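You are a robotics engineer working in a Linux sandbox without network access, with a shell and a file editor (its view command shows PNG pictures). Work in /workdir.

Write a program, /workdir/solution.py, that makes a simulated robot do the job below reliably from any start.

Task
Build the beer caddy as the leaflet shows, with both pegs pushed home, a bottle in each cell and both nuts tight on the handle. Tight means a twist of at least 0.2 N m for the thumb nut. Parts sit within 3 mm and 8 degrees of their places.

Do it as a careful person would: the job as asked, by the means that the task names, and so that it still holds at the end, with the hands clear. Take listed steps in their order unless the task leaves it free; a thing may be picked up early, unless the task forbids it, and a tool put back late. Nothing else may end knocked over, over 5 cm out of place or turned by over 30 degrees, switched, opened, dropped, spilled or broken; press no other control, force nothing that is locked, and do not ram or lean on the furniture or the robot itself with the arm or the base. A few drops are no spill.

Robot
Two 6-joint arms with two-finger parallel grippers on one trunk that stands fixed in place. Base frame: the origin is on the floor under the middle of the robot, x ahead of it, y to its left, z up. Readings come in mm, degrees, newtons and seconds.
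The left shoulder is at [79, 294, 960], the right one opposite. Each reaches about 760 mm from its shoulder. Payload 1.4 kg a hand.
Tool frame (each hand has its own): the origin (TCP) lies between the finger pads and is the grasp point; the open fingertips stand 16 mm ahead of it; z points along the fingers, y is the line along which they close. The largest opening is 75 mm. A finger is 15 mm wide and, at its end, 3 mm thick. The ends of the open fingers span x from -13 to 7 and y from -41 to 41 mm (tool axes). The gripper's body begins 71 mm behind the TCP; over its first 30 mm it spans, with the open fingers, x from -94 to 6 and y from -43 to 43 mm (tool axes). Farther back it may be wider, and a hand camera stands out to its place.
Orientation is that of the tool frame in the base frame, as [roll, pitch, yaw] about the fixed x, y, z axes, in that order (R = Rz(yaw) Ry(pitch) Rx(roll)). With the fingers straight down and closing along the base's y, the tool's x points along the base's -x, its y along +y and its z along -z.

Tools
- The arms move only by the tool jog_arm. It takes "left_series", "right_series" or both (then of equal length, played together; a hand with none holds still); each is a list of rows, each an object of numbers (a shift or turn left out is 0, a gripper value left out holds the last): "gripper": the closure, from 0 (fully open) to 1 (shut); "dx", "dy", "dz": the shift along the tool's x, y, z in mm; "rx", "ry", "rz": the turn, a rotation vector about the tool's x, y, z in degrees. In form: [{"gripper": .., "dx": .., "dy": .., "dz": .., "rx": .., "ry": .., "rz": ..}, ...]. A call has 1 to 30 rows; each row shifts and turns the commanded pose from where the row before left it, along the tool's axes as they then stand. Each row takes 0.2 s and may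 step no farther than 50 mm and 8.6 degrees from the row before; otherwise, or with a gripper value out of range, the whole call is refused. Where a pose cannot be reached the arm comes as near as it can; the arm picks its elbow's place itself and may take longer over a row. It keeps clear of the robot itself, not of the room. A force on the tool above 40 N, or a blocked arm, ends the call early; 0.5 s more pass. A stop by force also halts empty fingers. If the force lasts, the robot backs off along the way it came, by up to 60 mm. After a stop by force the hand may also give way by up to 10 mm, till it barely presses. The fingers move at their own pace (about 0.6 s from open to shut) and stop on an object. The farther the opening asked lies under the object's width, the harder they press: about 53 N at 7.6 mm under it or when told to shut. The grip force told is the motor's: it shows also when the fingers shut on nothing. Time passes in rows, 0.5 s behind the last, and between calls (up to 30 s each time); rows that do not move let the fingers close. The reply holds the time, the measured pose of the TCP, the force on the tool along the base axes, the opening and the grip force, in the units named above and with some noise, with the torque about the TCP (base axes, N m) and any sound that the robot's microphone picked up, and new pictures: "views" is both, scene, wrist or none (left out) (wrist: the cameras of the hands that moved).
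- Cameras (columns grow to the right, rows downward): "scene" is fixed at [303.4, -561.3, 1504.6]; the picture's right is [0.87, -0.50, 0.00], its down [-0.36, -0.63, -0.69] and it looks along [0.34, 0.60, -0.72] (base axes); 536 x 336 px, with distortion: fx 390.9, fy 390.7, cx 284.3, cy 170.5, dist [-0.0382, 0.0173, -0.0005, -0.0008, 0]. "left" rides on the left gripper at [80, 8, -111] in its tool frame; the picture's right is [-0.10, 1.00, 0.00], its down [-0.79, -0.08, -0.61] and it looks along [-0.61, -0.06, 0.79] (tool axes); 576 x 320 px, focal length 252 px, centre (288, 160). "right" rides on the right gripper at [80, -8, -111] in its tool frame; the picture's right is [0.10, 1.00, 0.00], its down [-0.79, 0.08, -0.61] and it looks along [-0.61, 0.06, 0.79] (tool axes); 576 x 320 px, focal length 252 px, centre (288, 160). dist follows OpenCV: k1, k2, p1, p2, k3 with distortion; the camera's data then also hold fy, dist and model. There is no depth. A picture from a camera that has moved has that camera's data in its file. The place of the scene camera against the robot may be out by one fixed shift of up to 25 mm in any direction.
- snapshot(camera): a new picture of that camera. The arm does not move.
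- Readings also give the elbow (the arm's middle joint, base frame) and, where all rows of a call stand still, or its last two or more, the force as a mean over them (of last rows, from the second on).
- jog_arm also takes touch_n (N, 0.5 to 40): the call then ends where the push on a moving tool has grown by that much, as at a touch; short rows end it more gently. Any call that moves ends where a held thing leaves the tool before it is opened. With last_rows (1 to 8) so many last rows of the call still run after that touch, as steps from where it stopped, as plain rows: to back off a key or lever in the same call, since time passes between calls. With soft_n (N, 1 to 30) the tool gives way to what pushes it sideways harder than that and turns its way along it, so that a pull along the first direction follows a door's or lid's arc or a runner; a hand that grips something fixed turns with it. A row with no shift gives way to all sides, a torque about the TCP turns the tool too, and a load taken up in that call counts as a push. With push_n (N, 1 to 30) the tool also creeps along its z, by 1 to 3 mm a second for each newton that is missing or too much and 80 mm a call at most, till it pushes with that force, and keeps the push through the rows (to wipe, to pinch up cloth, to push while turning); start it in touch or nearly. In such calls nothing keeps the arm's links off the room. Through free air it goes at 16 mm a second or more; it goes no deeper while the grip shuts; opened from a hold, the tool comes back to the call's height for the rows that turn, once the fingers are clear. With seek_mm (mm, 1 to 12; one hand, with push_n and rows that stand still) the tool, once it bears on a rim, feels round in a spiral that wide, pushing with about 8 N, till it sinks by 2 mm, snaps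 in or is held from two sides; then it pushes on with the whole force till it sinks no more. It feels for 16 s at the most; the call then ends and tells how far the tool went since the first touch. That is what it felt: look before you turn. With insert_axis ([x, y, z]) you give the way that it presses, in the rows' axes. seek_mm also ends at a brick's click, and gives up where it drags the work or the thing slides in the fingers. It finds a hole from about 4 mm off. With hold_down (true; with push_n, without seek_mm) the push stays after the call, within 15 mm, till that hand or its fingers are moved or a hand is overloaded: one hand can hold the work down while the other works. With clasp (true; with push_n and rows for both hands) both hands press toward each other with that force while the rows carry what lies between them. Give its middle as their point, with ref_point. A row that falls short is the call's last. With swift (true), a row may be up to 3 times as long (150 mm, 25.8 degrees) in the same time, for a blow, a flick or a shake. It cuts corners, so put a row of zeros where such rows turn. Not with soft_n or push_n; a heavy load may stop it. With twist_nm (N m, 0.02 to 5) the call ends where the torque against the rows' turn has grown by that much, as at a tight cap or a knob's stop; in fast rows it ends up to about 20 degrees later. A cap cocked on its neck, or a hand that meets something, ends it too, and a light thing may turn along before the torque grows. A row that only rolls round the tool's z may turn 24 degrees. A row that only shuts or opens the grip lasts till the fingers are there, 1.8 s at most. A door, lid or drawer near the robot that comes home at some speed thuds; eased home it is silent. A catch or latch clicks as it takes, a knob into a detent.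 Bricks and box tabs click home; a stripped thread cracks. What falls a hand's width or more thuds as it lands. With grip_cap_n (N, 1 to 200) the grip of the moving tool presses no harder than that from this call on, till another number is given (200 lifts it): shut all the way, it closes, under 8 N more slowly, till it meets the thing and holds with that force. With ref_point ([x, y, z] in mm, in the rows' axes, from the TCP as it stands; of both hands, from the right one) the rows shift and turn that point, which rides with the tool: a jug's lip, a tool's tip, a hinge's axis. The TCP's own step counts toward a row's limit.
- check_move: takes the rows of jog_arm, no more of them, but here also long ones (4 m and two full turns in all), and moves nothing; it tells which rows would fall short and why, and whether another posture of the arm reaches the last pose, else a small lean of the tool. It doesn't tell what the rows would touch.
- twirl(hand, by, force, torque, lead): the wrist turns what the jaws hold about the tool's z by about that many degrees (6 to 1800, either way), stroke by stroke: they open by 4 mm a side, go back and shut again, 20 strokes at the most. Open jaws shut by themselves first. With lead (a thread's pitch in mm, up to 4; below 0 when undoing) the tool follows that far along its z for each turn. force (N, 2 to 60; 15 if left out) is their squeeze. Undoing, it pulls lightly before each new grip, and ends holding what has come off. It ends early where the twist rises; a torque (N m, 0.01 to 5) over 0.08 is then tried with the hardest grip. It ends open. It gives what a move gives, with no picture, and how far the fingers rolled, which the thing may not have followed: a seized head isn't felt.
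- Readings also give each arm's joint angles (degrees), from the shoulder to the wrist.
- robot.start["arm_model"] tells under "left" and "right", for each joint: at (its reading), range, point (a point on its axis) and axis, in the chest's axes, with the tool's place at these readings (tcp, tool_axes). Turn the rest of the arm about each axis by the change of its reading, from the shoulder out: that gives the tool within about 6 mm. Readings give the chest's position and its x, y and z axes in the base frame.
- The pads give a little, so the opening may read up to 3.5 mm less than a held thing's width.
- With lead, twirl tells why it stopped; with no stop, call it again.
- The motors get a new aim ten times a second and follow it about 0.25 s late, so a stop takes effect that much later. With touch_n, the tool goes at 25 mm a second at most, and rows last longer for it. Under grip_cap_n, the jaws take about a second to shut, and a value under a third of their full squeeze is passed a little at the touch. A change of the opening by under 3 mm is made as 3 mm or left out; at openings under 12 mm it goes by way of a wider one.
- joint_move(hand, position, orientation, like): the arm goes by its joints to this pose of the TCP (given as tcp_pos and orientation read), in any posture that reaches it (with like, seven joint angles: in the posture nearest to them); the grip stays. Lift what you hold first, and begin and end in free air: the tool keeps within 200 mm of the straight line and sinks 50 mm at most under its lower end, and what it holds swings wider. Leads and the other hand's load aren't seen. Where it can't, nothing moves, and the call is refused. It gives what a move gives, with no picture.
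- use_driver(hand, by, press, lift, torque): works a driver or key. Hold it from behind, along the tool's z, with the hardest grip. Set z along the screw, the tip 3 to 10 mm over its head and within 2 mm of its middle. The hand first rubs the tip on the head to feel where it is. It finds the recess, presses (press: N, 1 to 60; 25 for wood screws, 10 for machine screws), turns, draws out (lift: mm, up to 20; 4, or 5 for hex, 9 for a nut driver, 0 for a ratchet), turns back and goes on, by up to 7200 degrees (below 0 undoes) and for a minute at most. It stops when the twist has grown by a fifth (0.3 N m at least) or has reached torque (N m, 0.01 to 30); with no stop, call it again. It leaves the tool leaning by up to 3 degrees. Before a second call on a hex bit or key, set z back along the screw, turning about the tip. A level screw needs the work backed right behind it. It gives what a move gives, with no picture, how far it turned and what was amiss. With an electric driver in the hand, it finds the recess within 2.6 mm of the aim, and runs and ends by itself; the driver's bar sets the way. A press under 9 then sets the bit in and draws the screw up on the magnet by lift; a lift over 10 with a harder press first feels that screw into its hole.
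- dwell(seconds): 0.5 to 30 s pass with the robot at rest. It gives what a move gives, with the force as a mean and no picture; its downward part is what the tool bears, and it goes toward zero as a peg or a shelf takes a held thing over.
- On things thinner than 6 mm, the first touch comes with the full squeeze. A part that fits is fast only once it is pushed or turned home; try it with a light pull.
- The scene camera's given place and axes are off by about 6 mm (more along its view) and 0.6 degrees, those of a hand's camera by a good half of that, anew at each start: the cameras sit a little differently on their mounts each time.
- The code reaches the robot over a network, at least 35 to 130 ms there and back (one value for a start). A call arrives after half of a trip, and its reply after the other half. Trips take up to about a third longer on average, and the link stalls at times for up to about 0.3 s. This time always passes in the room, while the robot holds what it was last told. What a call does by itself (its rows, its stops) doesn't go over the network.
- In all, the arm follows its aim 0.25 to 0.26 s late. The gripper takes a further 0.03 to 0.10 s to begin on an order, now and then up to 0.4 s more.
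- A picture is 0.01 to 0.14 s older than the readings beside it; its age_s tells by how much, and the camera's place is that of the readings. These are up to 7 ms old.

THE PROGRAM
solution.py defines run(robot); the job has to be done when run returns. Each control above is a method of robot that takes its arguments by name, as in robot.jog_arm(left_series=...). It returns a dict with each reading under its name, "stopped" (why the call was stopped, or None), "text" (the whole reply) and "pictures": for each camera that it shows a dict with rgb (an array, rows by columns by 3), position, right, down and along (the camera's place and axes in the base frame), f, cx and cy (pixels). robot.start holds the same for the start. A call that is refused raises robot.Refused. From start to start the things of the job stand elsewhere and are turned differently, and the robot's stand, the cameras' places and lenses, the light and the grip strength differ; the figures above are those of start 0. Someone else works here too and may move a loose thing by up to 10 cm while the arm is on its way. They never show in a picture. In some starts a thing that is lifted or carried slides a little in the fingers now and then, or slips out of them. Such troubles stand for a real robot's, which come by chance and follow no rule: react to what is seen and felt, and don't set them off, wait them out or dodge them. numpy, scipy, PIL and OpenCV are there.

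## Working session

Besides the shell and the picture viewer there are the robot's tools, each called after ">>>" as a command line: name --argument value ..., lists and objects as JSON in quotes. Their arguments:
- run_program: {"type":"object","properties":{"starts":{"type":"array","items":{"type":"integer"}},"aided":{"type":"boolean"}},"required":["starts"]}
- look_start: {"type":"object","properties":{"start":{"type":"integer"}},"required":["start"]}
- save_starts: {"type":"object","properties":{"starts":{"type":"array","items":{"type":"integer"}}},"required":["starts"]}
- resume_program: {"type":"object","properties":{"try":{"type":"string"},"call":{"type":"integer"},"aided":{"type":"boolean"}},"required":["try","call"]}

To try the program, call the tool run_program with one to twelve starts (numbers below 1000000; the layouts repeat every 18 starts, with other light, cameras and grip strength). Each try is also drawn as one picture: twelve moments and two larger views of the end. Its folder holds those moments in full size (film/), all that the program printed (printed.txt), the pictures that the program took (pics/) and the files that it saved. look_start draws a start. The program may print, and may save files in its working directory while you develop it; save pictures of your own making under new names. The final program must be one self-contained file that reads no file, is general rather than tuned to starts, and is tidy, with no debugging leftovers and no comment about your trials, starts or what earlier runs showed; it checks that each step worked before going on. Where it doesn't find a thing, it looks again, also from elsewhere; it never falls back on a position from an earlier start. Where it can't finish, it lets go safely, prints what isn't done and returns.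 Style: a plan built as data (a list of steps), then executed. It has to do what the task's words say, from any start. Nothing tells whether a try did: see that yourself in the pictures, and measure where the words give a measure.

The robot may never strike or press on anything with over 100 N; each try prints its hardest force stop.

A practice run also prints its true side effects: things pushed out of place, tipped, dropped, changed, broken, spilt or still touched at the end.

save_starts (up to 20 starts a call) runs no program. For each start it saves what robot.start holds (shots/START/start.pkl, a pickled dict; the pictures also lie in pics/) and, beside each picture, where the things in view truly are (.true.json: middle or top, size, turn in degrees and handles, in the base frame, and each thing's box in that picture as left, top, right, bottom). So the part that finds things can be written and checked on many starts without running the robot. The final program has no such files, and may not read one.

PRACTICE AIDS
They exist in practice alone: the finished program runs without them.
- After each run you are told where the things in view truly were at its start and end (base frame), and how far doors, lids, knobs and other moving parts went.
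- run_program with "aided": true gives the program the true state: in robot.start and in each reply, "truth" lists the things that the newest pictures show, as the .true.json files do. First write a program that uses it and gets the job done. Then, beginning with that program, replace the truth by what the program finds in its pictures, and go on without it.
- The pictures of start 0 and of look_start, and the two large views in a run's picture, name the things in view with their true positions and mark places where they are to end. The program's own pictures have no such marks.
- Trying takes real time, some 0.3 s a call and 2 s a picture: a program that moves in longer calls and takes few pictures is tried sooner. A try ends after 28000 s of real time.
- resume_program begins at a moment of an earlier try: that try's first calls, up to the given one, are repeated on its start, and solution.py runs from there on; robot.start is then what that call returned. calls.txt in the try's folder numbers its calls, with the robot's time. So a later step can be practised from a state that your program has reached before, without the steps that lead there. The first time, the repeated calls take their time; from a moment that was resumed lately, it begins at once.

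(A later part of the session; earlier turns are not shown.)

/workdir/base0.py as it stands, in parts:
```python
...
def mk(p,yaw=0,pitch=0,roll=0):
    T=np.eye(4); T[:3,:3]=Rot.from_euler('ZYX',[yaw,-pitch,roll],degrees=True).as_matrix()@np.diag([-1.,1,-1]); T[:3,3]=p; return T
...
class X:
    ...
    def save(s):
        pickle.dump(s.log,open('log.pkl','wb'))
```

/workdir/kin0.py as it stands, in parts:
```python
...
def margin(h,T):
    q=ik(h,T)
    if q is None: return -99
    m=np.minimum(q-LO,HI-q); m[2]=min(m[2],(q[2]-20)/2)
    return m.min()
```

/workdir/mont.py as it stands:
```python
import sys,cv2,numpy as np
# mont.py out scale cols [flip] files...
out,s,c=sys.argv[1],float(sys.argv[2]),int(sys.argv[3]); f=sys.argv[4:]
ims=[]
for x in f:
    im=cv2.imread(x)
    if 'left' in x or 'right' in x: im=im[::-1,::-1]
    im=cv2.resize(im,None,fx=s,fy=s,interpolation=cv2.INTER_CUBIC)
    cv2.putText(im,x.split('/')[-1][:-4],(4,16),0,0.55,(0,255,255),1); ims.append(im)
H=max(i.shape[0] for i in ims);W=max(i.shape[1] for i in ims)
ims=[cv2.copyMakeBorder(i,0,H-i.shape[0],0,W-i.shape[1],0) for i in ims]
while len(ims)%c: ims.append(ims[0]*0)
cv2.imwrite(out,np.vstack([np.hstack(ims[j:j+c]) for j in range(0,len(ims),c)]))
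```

View /workdir/v/a.png

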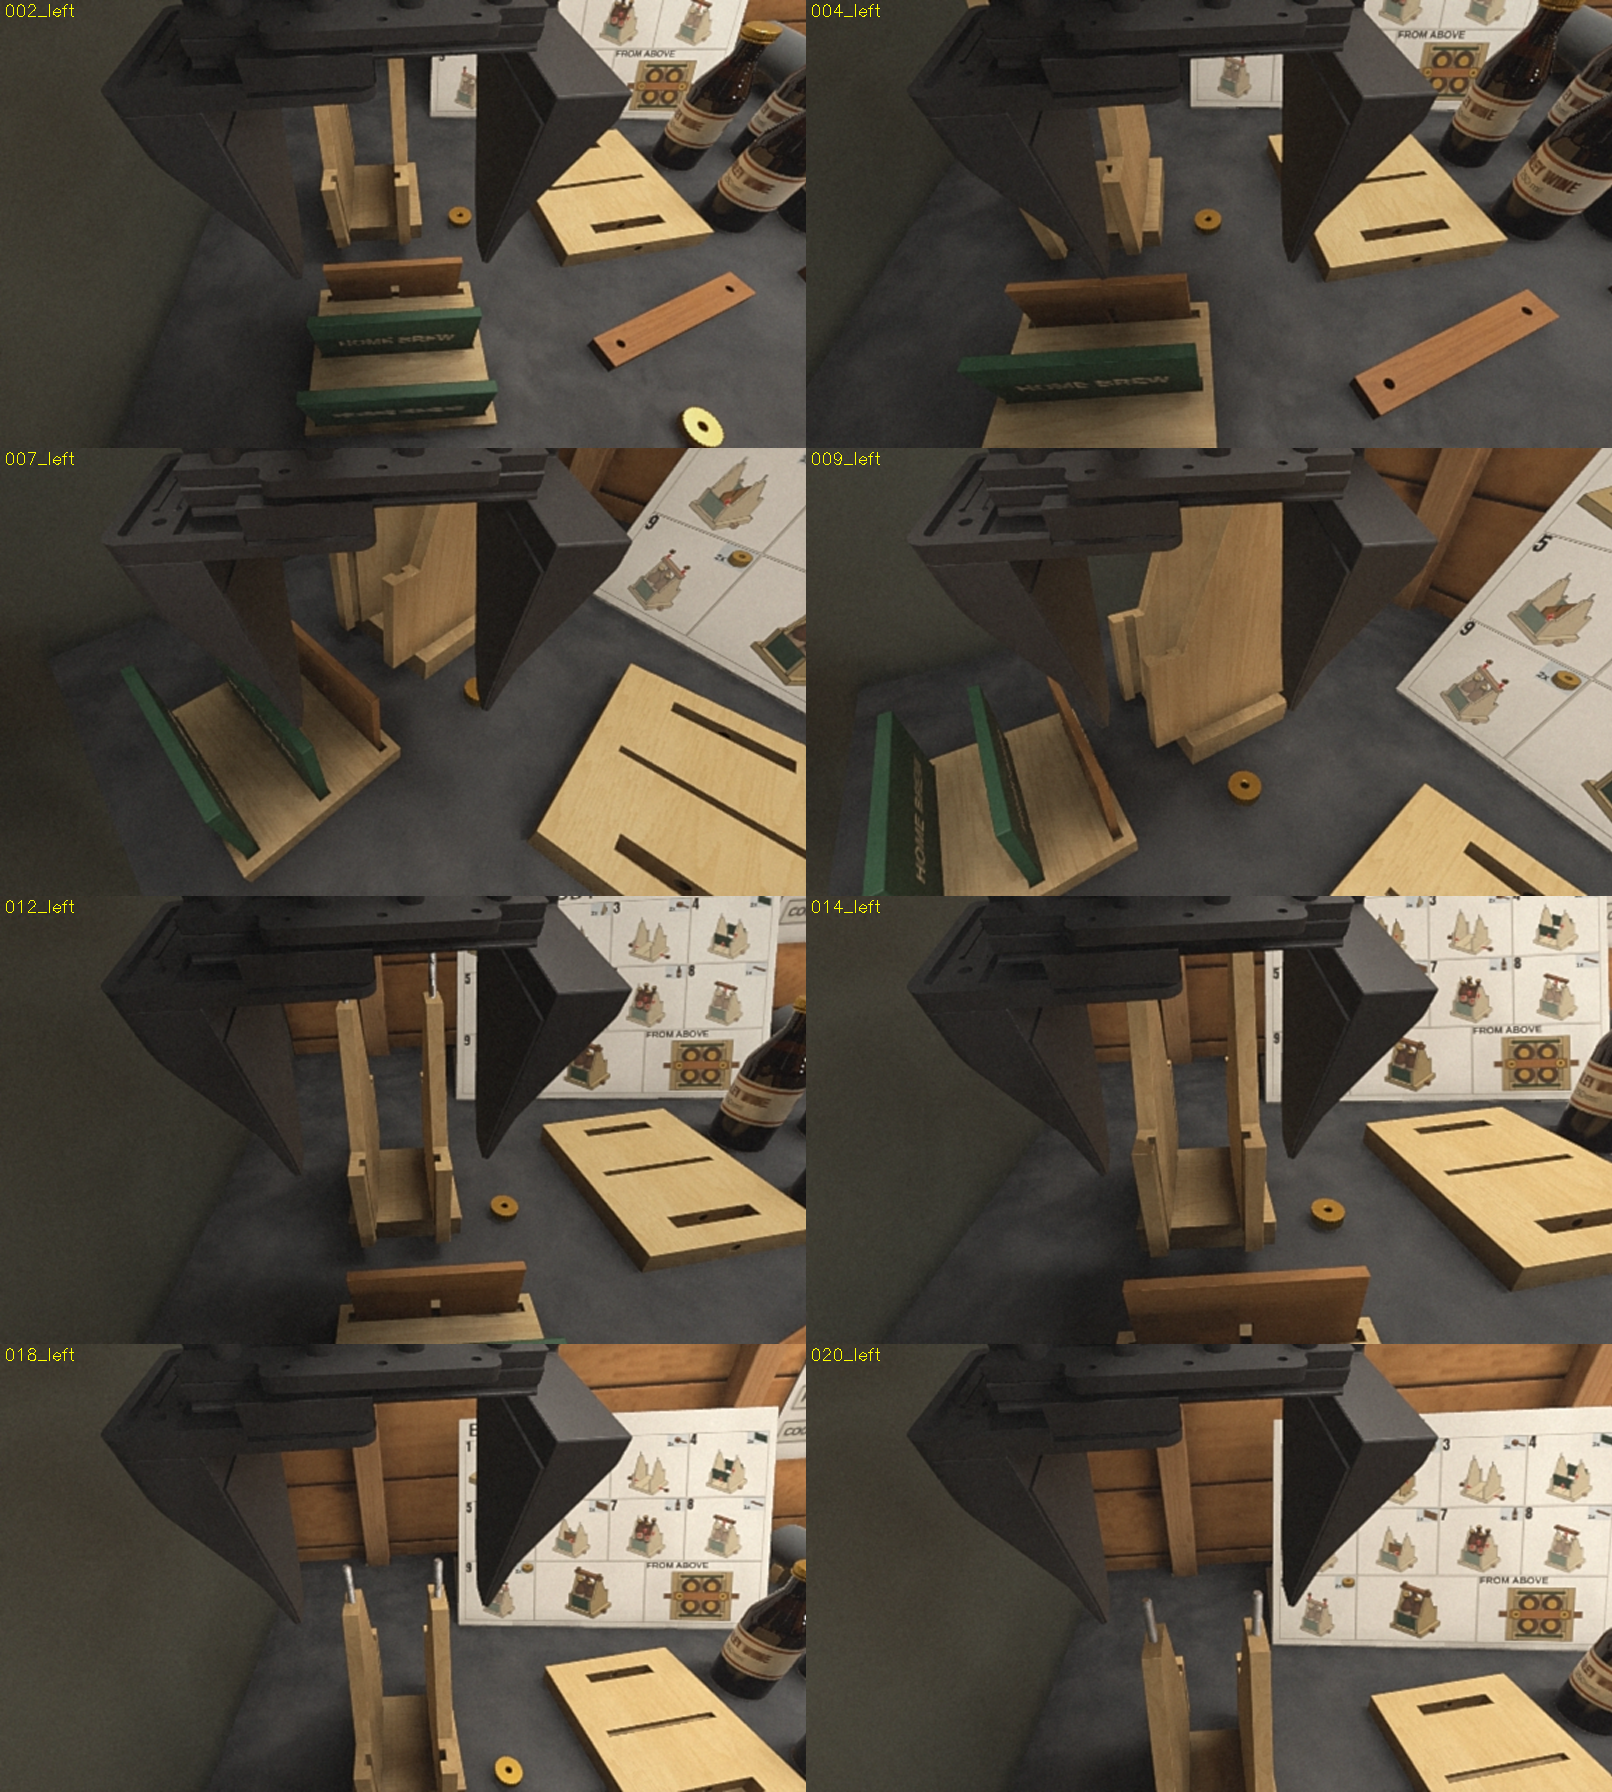

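View /workdir/v/b.png

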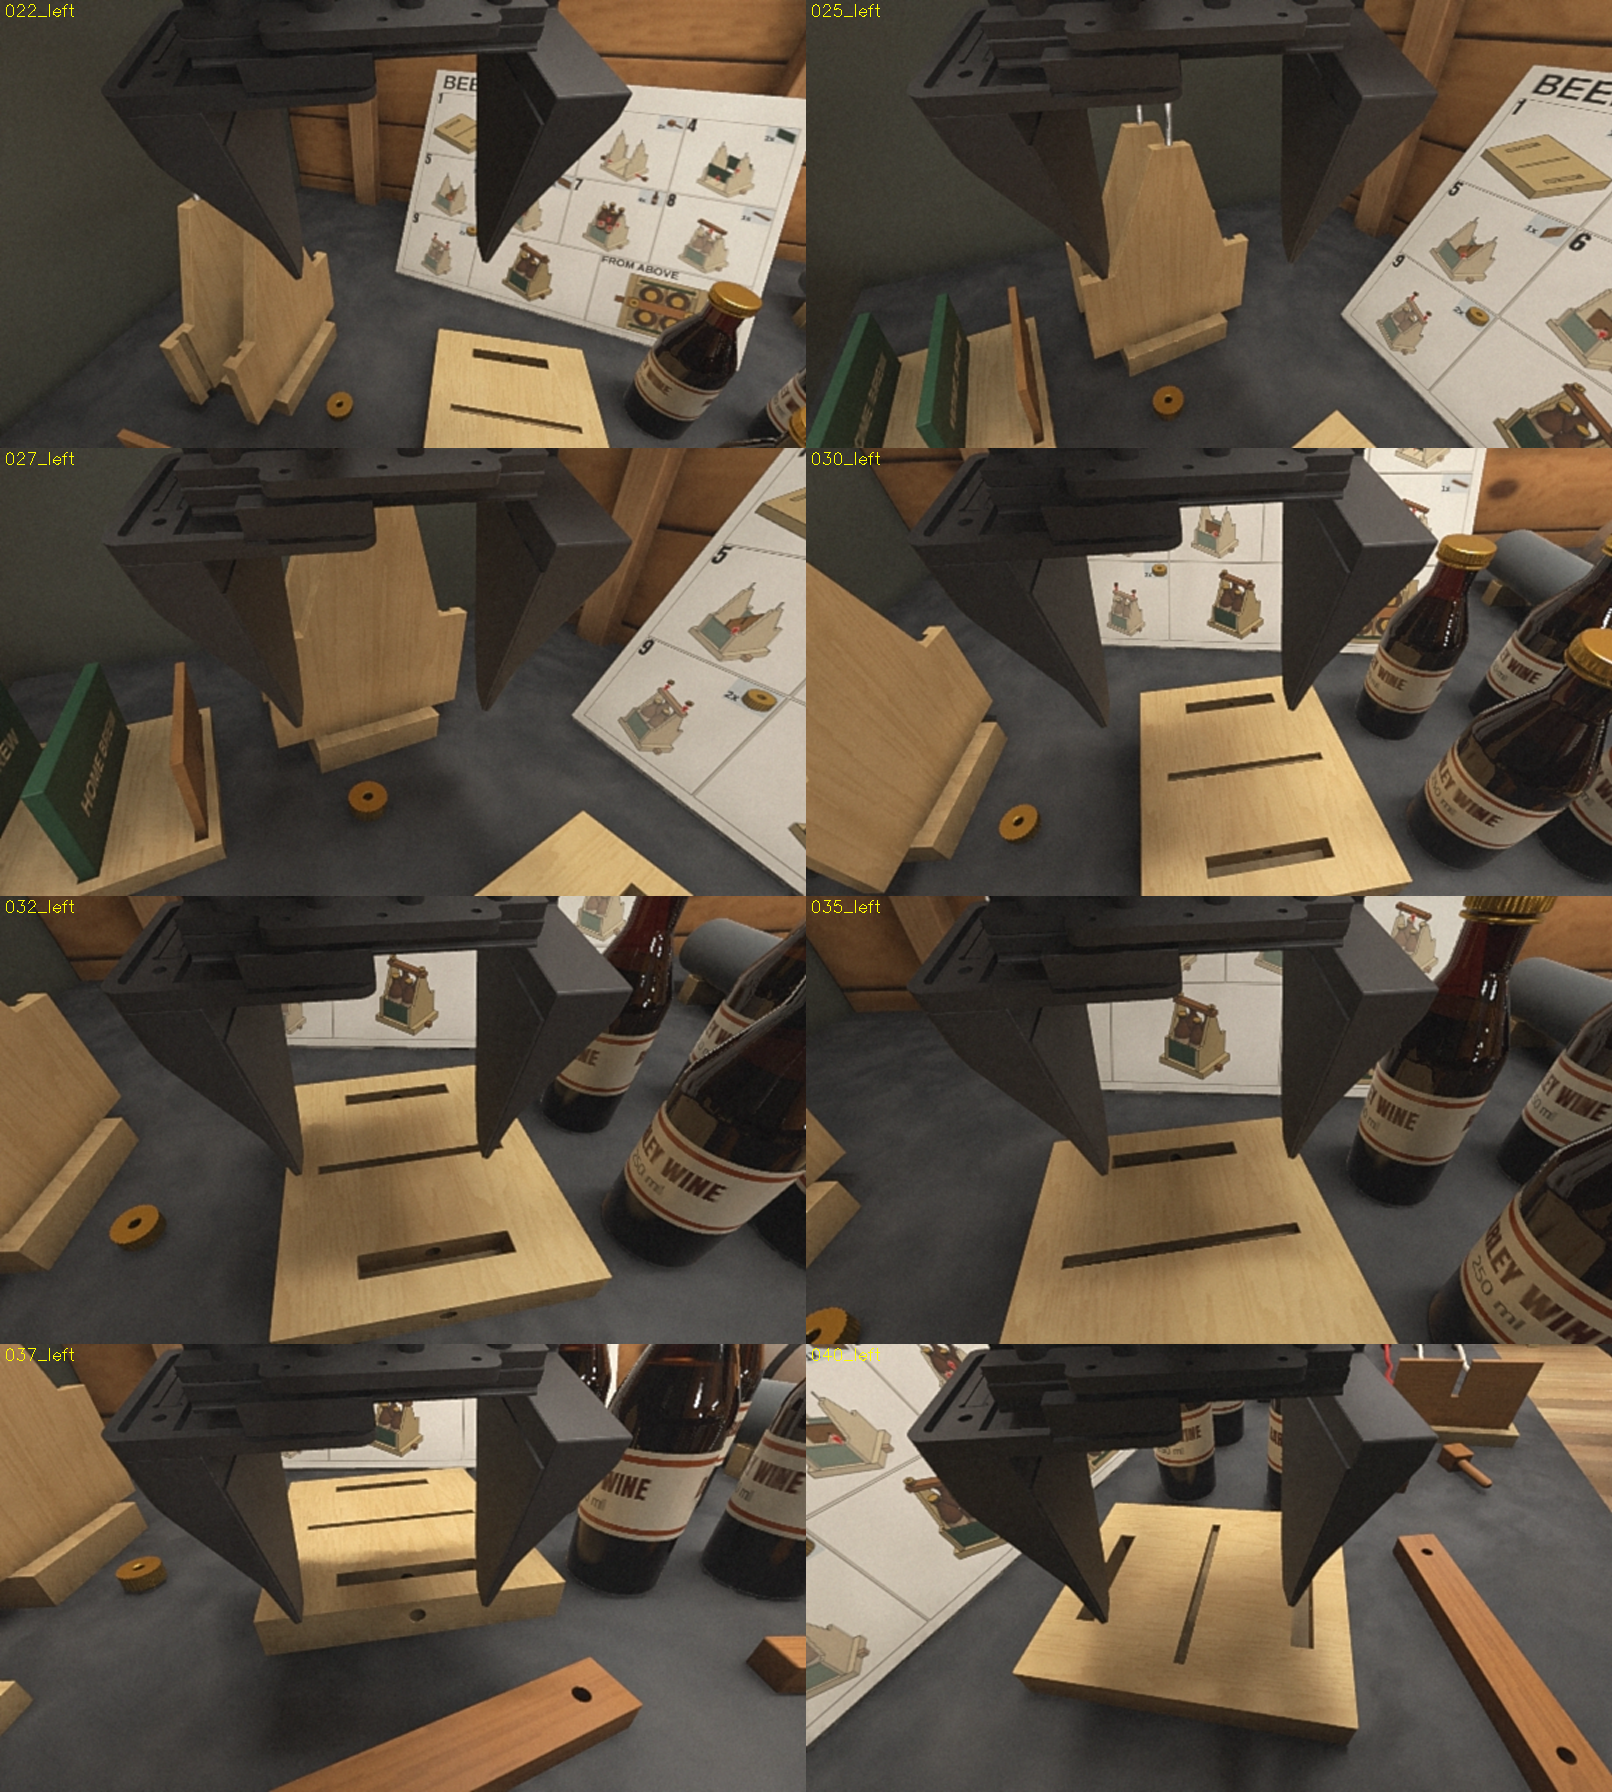

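View /workdir/v/c.png

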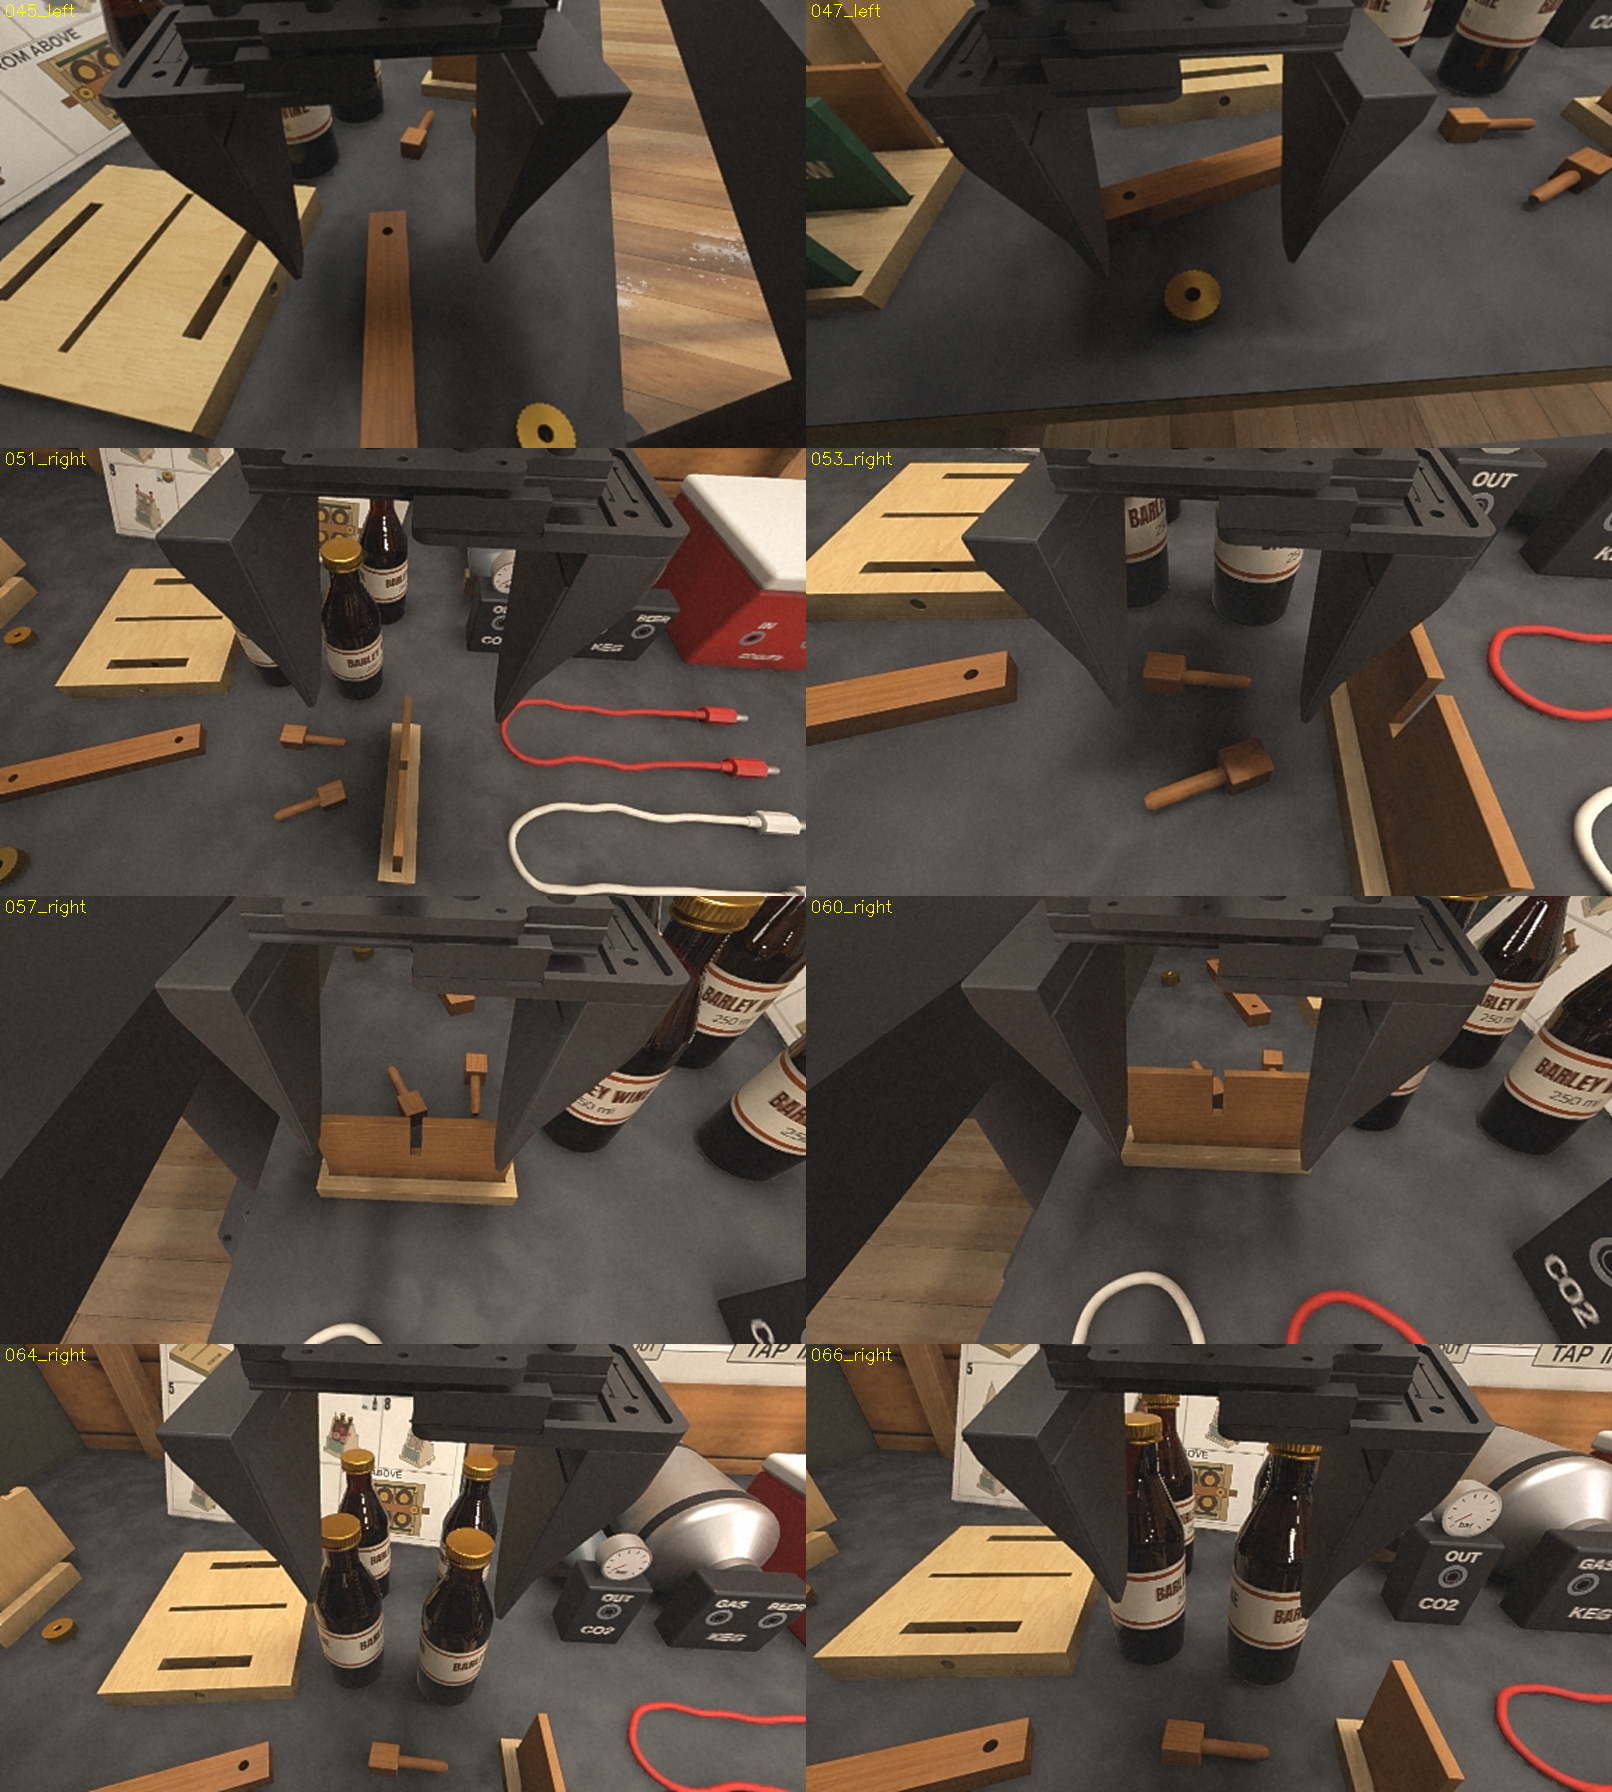

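```bash
cd /workdir; cat > crop.py <<'E'
import sys,cv2,numpy as np
# crop.py out scale cols  file:x0,y0,x1,y1 ... (flipped picture coords)
out,s,c=sys.argv[1],float(sys.argv[2]),int(sys.argv[3]); ims=[]
for a in sys.argv[4:]:
    f,b=a.split(':'); x0,y0,x1,y1=map(int,b.split(','))
    im=cv2.imread(f)
    if 'left' in f or 'right' in f: im=im[::-1,::-1]
    im=im[y0:y1,x0:x1].astype(np.float32); im=np.clip(im*240/np.percentile(im,99.5),0,255).astype(np.uint8)
    ims.append(cv2.resize(im,None,fx=s,fy=s,interpolation=cv2.INTER_CUBIC))
H=max(i.shape[0] for i in ims);W=max(i.shape[1] for i in ims)
ims=[cv2.copyMakeBorder(i,0,H-i.shape[0],0,W-i.shape[1],0) for i in ims]
while len(ims)%c: ims.append(ims[0]*0)
cv2.imwrite(out,np.vstack([np.hstack(ims[j:j+c]) for j in range(0,len(ims),c)]))
E
p=runs/005_start5/pics; python3 crop.py v/a.png 4.5 3 $p/009_left.png:200,90,310,230 $p/025_left.png:205,60,325,200 $p/022_left.png:105,170,225,310  $p/014_left.png:220,140,340,280 $p/020_left.png:220,165,340,305 $p/053_right.png:225,130,345,270
```

```text
(no output)
```

View /workdir/v/a.png

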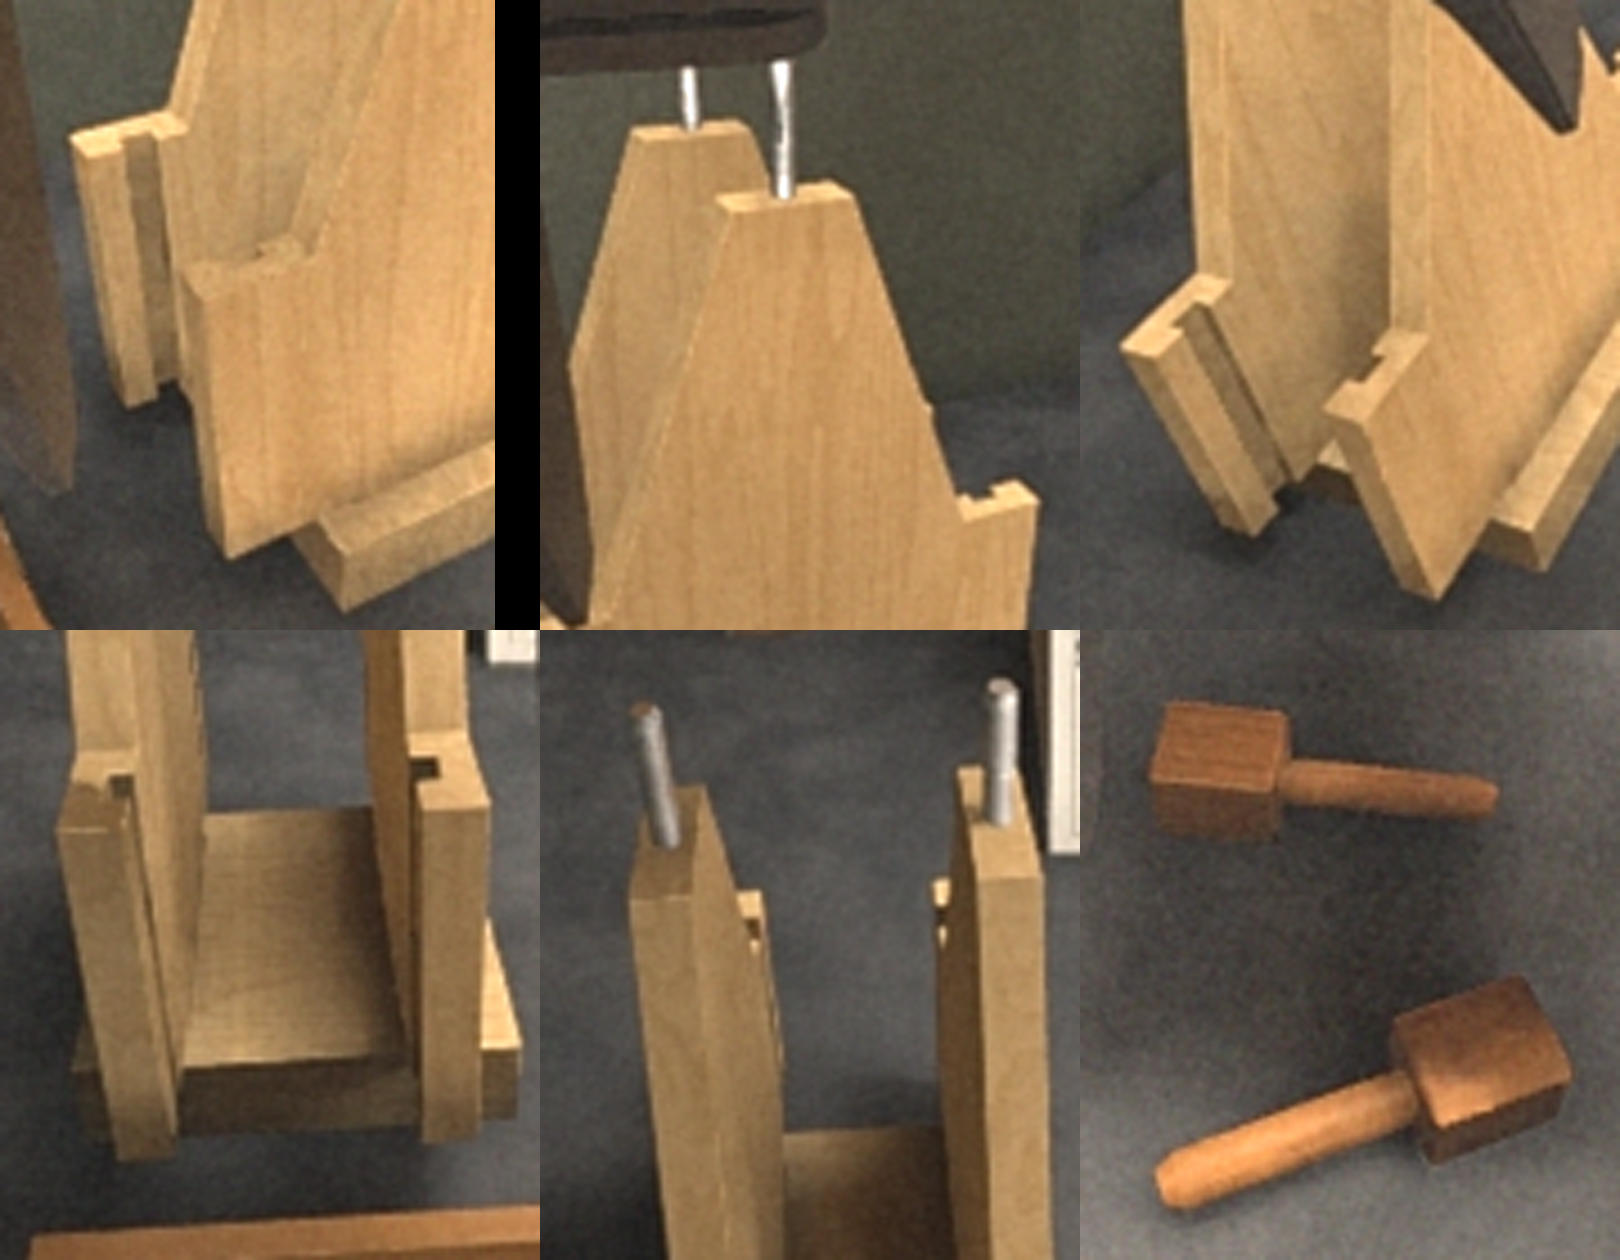

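```bash
cd /workdir; cat > solution.py <<'E'
import sys; sys.path.insert(0,'/workdir')
from base0 import *
from kin0 import *
def run(robot):
    sys.stdout=open('out.txt','w')
    x=X(robot)
    def go(h,T,v='wrist'):
        m=margin(h,T)
        if m<1: print('skip',T[:3,3],m); return
        r=x.go(h,T,'none')
        if v!='none':
            r=robot.jog_arm(**{h+'_series':[{}]},views='wrist'); x.log.append(r)
    def grip(h,g):
        robot.jog_arm(**{h+'_series':[dict(gripper=g)]}); r=robot.jog_arm(**{h+'_series':[{}]},views='wrist'); x.log.append(r); print(g,r[h+'_gripper_width'])
    def snap(c):
        r=robot.snapshot(camera=c); x.log.append(r)
    L='left';R='right'
    go(L,mk([400,120,1020],-20,20),'none')
    go(L,mk([600,60,900],-10,35))
    for g in (0.33,0.66,0.84,1.0,0): grip(L,g)
    go(L,mk([480,60,1020],-20,20),'none')
    go(L,mk([380,60,920],0,0),'none')
    go(R,mk([350,-250,1050],30,40),'none')
    go(R,mk([380,-130,1080],90,30))
    go(L,mk([380,60,920],0,0),'none')
    go(R,mk([380,-110,1020],90,50))
    grip(L,1.0); snap(R)
    go(L,mk([380,60,920],-90,0),'none'); snap(R)
    grip(L,0); snap(R)
    go(L,mk([380,60,920],60,0),'none'); snap(R)
    x.save()
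E
```

```text
(no output)
```

>>> run_program --starts '[5]'

```text
start 5: the program ran to its end; ended at 36 s after 28 calls; force stops 0; side effects: none; picture: runs/006_start5/film.png
truly, at the start (base frame, mm): caddy floor middle [493.0, 26.0, 752.0], turned 6.0 degrees; end board middle [495.0, 322.0, 862.0], turned -90.0 degrees; locking peg middle [361.0, -168.0, 749.0], turned -93.0 degrees; side slat middle [260.0, 270.0, 780.0], turned -90.0 degrees; end board middle [495.0, 258.0, 862.0], turned 90.0 degrees; locking peg middle [302.0, -178.0, 749.0], turned -65.0 degrees; side slat middle [312.0, 270.0, 780.0], turned -90.0 degrees; notched divider middle [315.0, -255.0, 780.0], turned 0.0 degrees; forked divider middle [364.0, 270.0, 776.0], turned -90.0 degrees; handle bar middle [326.0, 17.0, 748.0], turned -70.0 degrees; stubby bottle middle [552.0, -110.0, 824.0], turned 85.0 degrees; stubby bottle middle [550.0, -218.0, 824.0], turned -106.0 degrees; stubby bottle middle [448.0, -114.0, 824.0], turned 88.0 degrees; stubby bottle middle [438.0, -200.0, 824.0], turned 61.0 degrees; thumb nut middle [462.0, 192.0, 747.0], turned 103.0 degrees; thumb nut middle [239.0, 45.0, 747.0], turned -110.0 degrees
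truly, at the end (base frame, mm): caddy floor middle [493.0, 26.0, 752.0], turned 6.0 degrees; end board middle [495.0, 322.0, 862.0], turned -90.0 degrees; locking peg middle [361.0, -168.0, 749.0], turned -93.0 degrees; side slat middle [260.0, 270.0, 780.0], turned -90.0 degrees; end board middle [495.0, 258.0, 862.0], turned 90.0 degrees; locking peg middle [302.0, -178.0, 749.0], turned -65.0 degrees; side slat middle [312.0, 270.0, 780.0], turned -90.0 degrees; notched divider middle [315.0, -255.0, 780.0], turned 0.0 degrees; forked divider middle [364.0, 270.0, 776.0], turned -90.0 degrees; handle bar middle [326.0, 17.0, 748.0], turned -70.0 degrees; stubby bottle middle [552.0, -110.0, 824.0], turned 85.0 degrees; stubby bottle middle [448.0, -114.0, 824.0], turned 88.0 degrees; stubby bottle middle [438.0, -200.0, 824.0], turned 61.0 degrees; thumb nut middle [462.0, 192.0, 747.0], turned 103.0 degrees; thumb nut middle [239.0, 45.0, 747.0], turned -110.0 degrees; leaflet middle [751.0, -16.0, 873.0], turned -97.0 degrees
```

```bash
cd /workdir; d=$(ls -d runs/* | tail -1); cut -c1-150 $d/out.txt;  python3 mont.py v/a.png 1.4 2 $(ls $d/pics/*left.png | sed -n '2p;4p;6p')  $(ls $d/pics/*right.png | sed -n 3,7p)
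```

```text
left t 1.8 cmd [ 400.  120. 1020.] err [-3.5  1.1  2.2] [-0.28  0.63  0.53] F [-2.0, 1.9, -2.2] q [28.1, 16.6, 0.0, 75.5, 68.5, 92.4, 8.3] None
left t 4.2 cmd [600.  60. 900.] err [-0.1 -0.6  6.5] [-0.08  0.01 -0.76] F [-4.6, 2.4, -0.7] q [25.5, 56.8, 0.0, 41.3, 47.7, 98.3, 12.1] None
0.33 50.0
0.66 26.0
0.84 12.0
1.0 0.0
0 75.0
skip [ 480.   60. 1020.] -99
left t 16.7 cmd [380.  60. 920.] err [ 3.1  2.4 -6.5] [ 0.6 -0.  -0.2] F [-0.2, 0.2, -0.2] q [33.1, 39.1, 0.0, 67.2, 74.0, 90.5, 32.9] None
right t 18.9 cmd [ 350. -250. 1050.] err [-2.3 -1.9 -1.4] [-0.43  0.44 -0.33] F [1.8, -0.8, 1.6] q [3.4, -18.6, 0.0, 109.9, 52.4, 73.8, -21.0] None
skip [ 380. -130. 1080.] -1.4268745299612675
left t 19.8 cmd [380.  60. 920.] err [ 3.1  2.4 -6.3] [ 0.6 -0.1 -0.2] F [1.3, -1.3, -1.2] q [33.1, 39.1, 0.0, 67.2, 74.0, 90.5, 32.9] None
right t 22.4 cmd [ 380. -110. 1020.] err [ 0.7 -4.  -2.1] [-0.5  -0.45 -0.73] F [-2.6, 0.0, -0.9] q [15.4, 7.6, 0.0, 94.4, 59.6, 43.2, -66.0] None
1.0 0.0
left t 28.6 cmd [380.  60. 920.] err [-0.3  1.4 -5.1] [0.9  0.71 0.81] F [2.5, -1.2, -0.6] q [41.5, 37.3, 0.0, 69.9, 73.8, 90.2, -47.7] None
0 74.8
left t 35.9 cmd [380.  60. 920.] err [-1.4  0.9 -5.2] [ 0.68  0.76 -0.4 ] F [-0.5, -0.5, -0.4] q [30.6, 29.6, 0.0, 82.1, 69.4, 90.2, 90.2] None
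```

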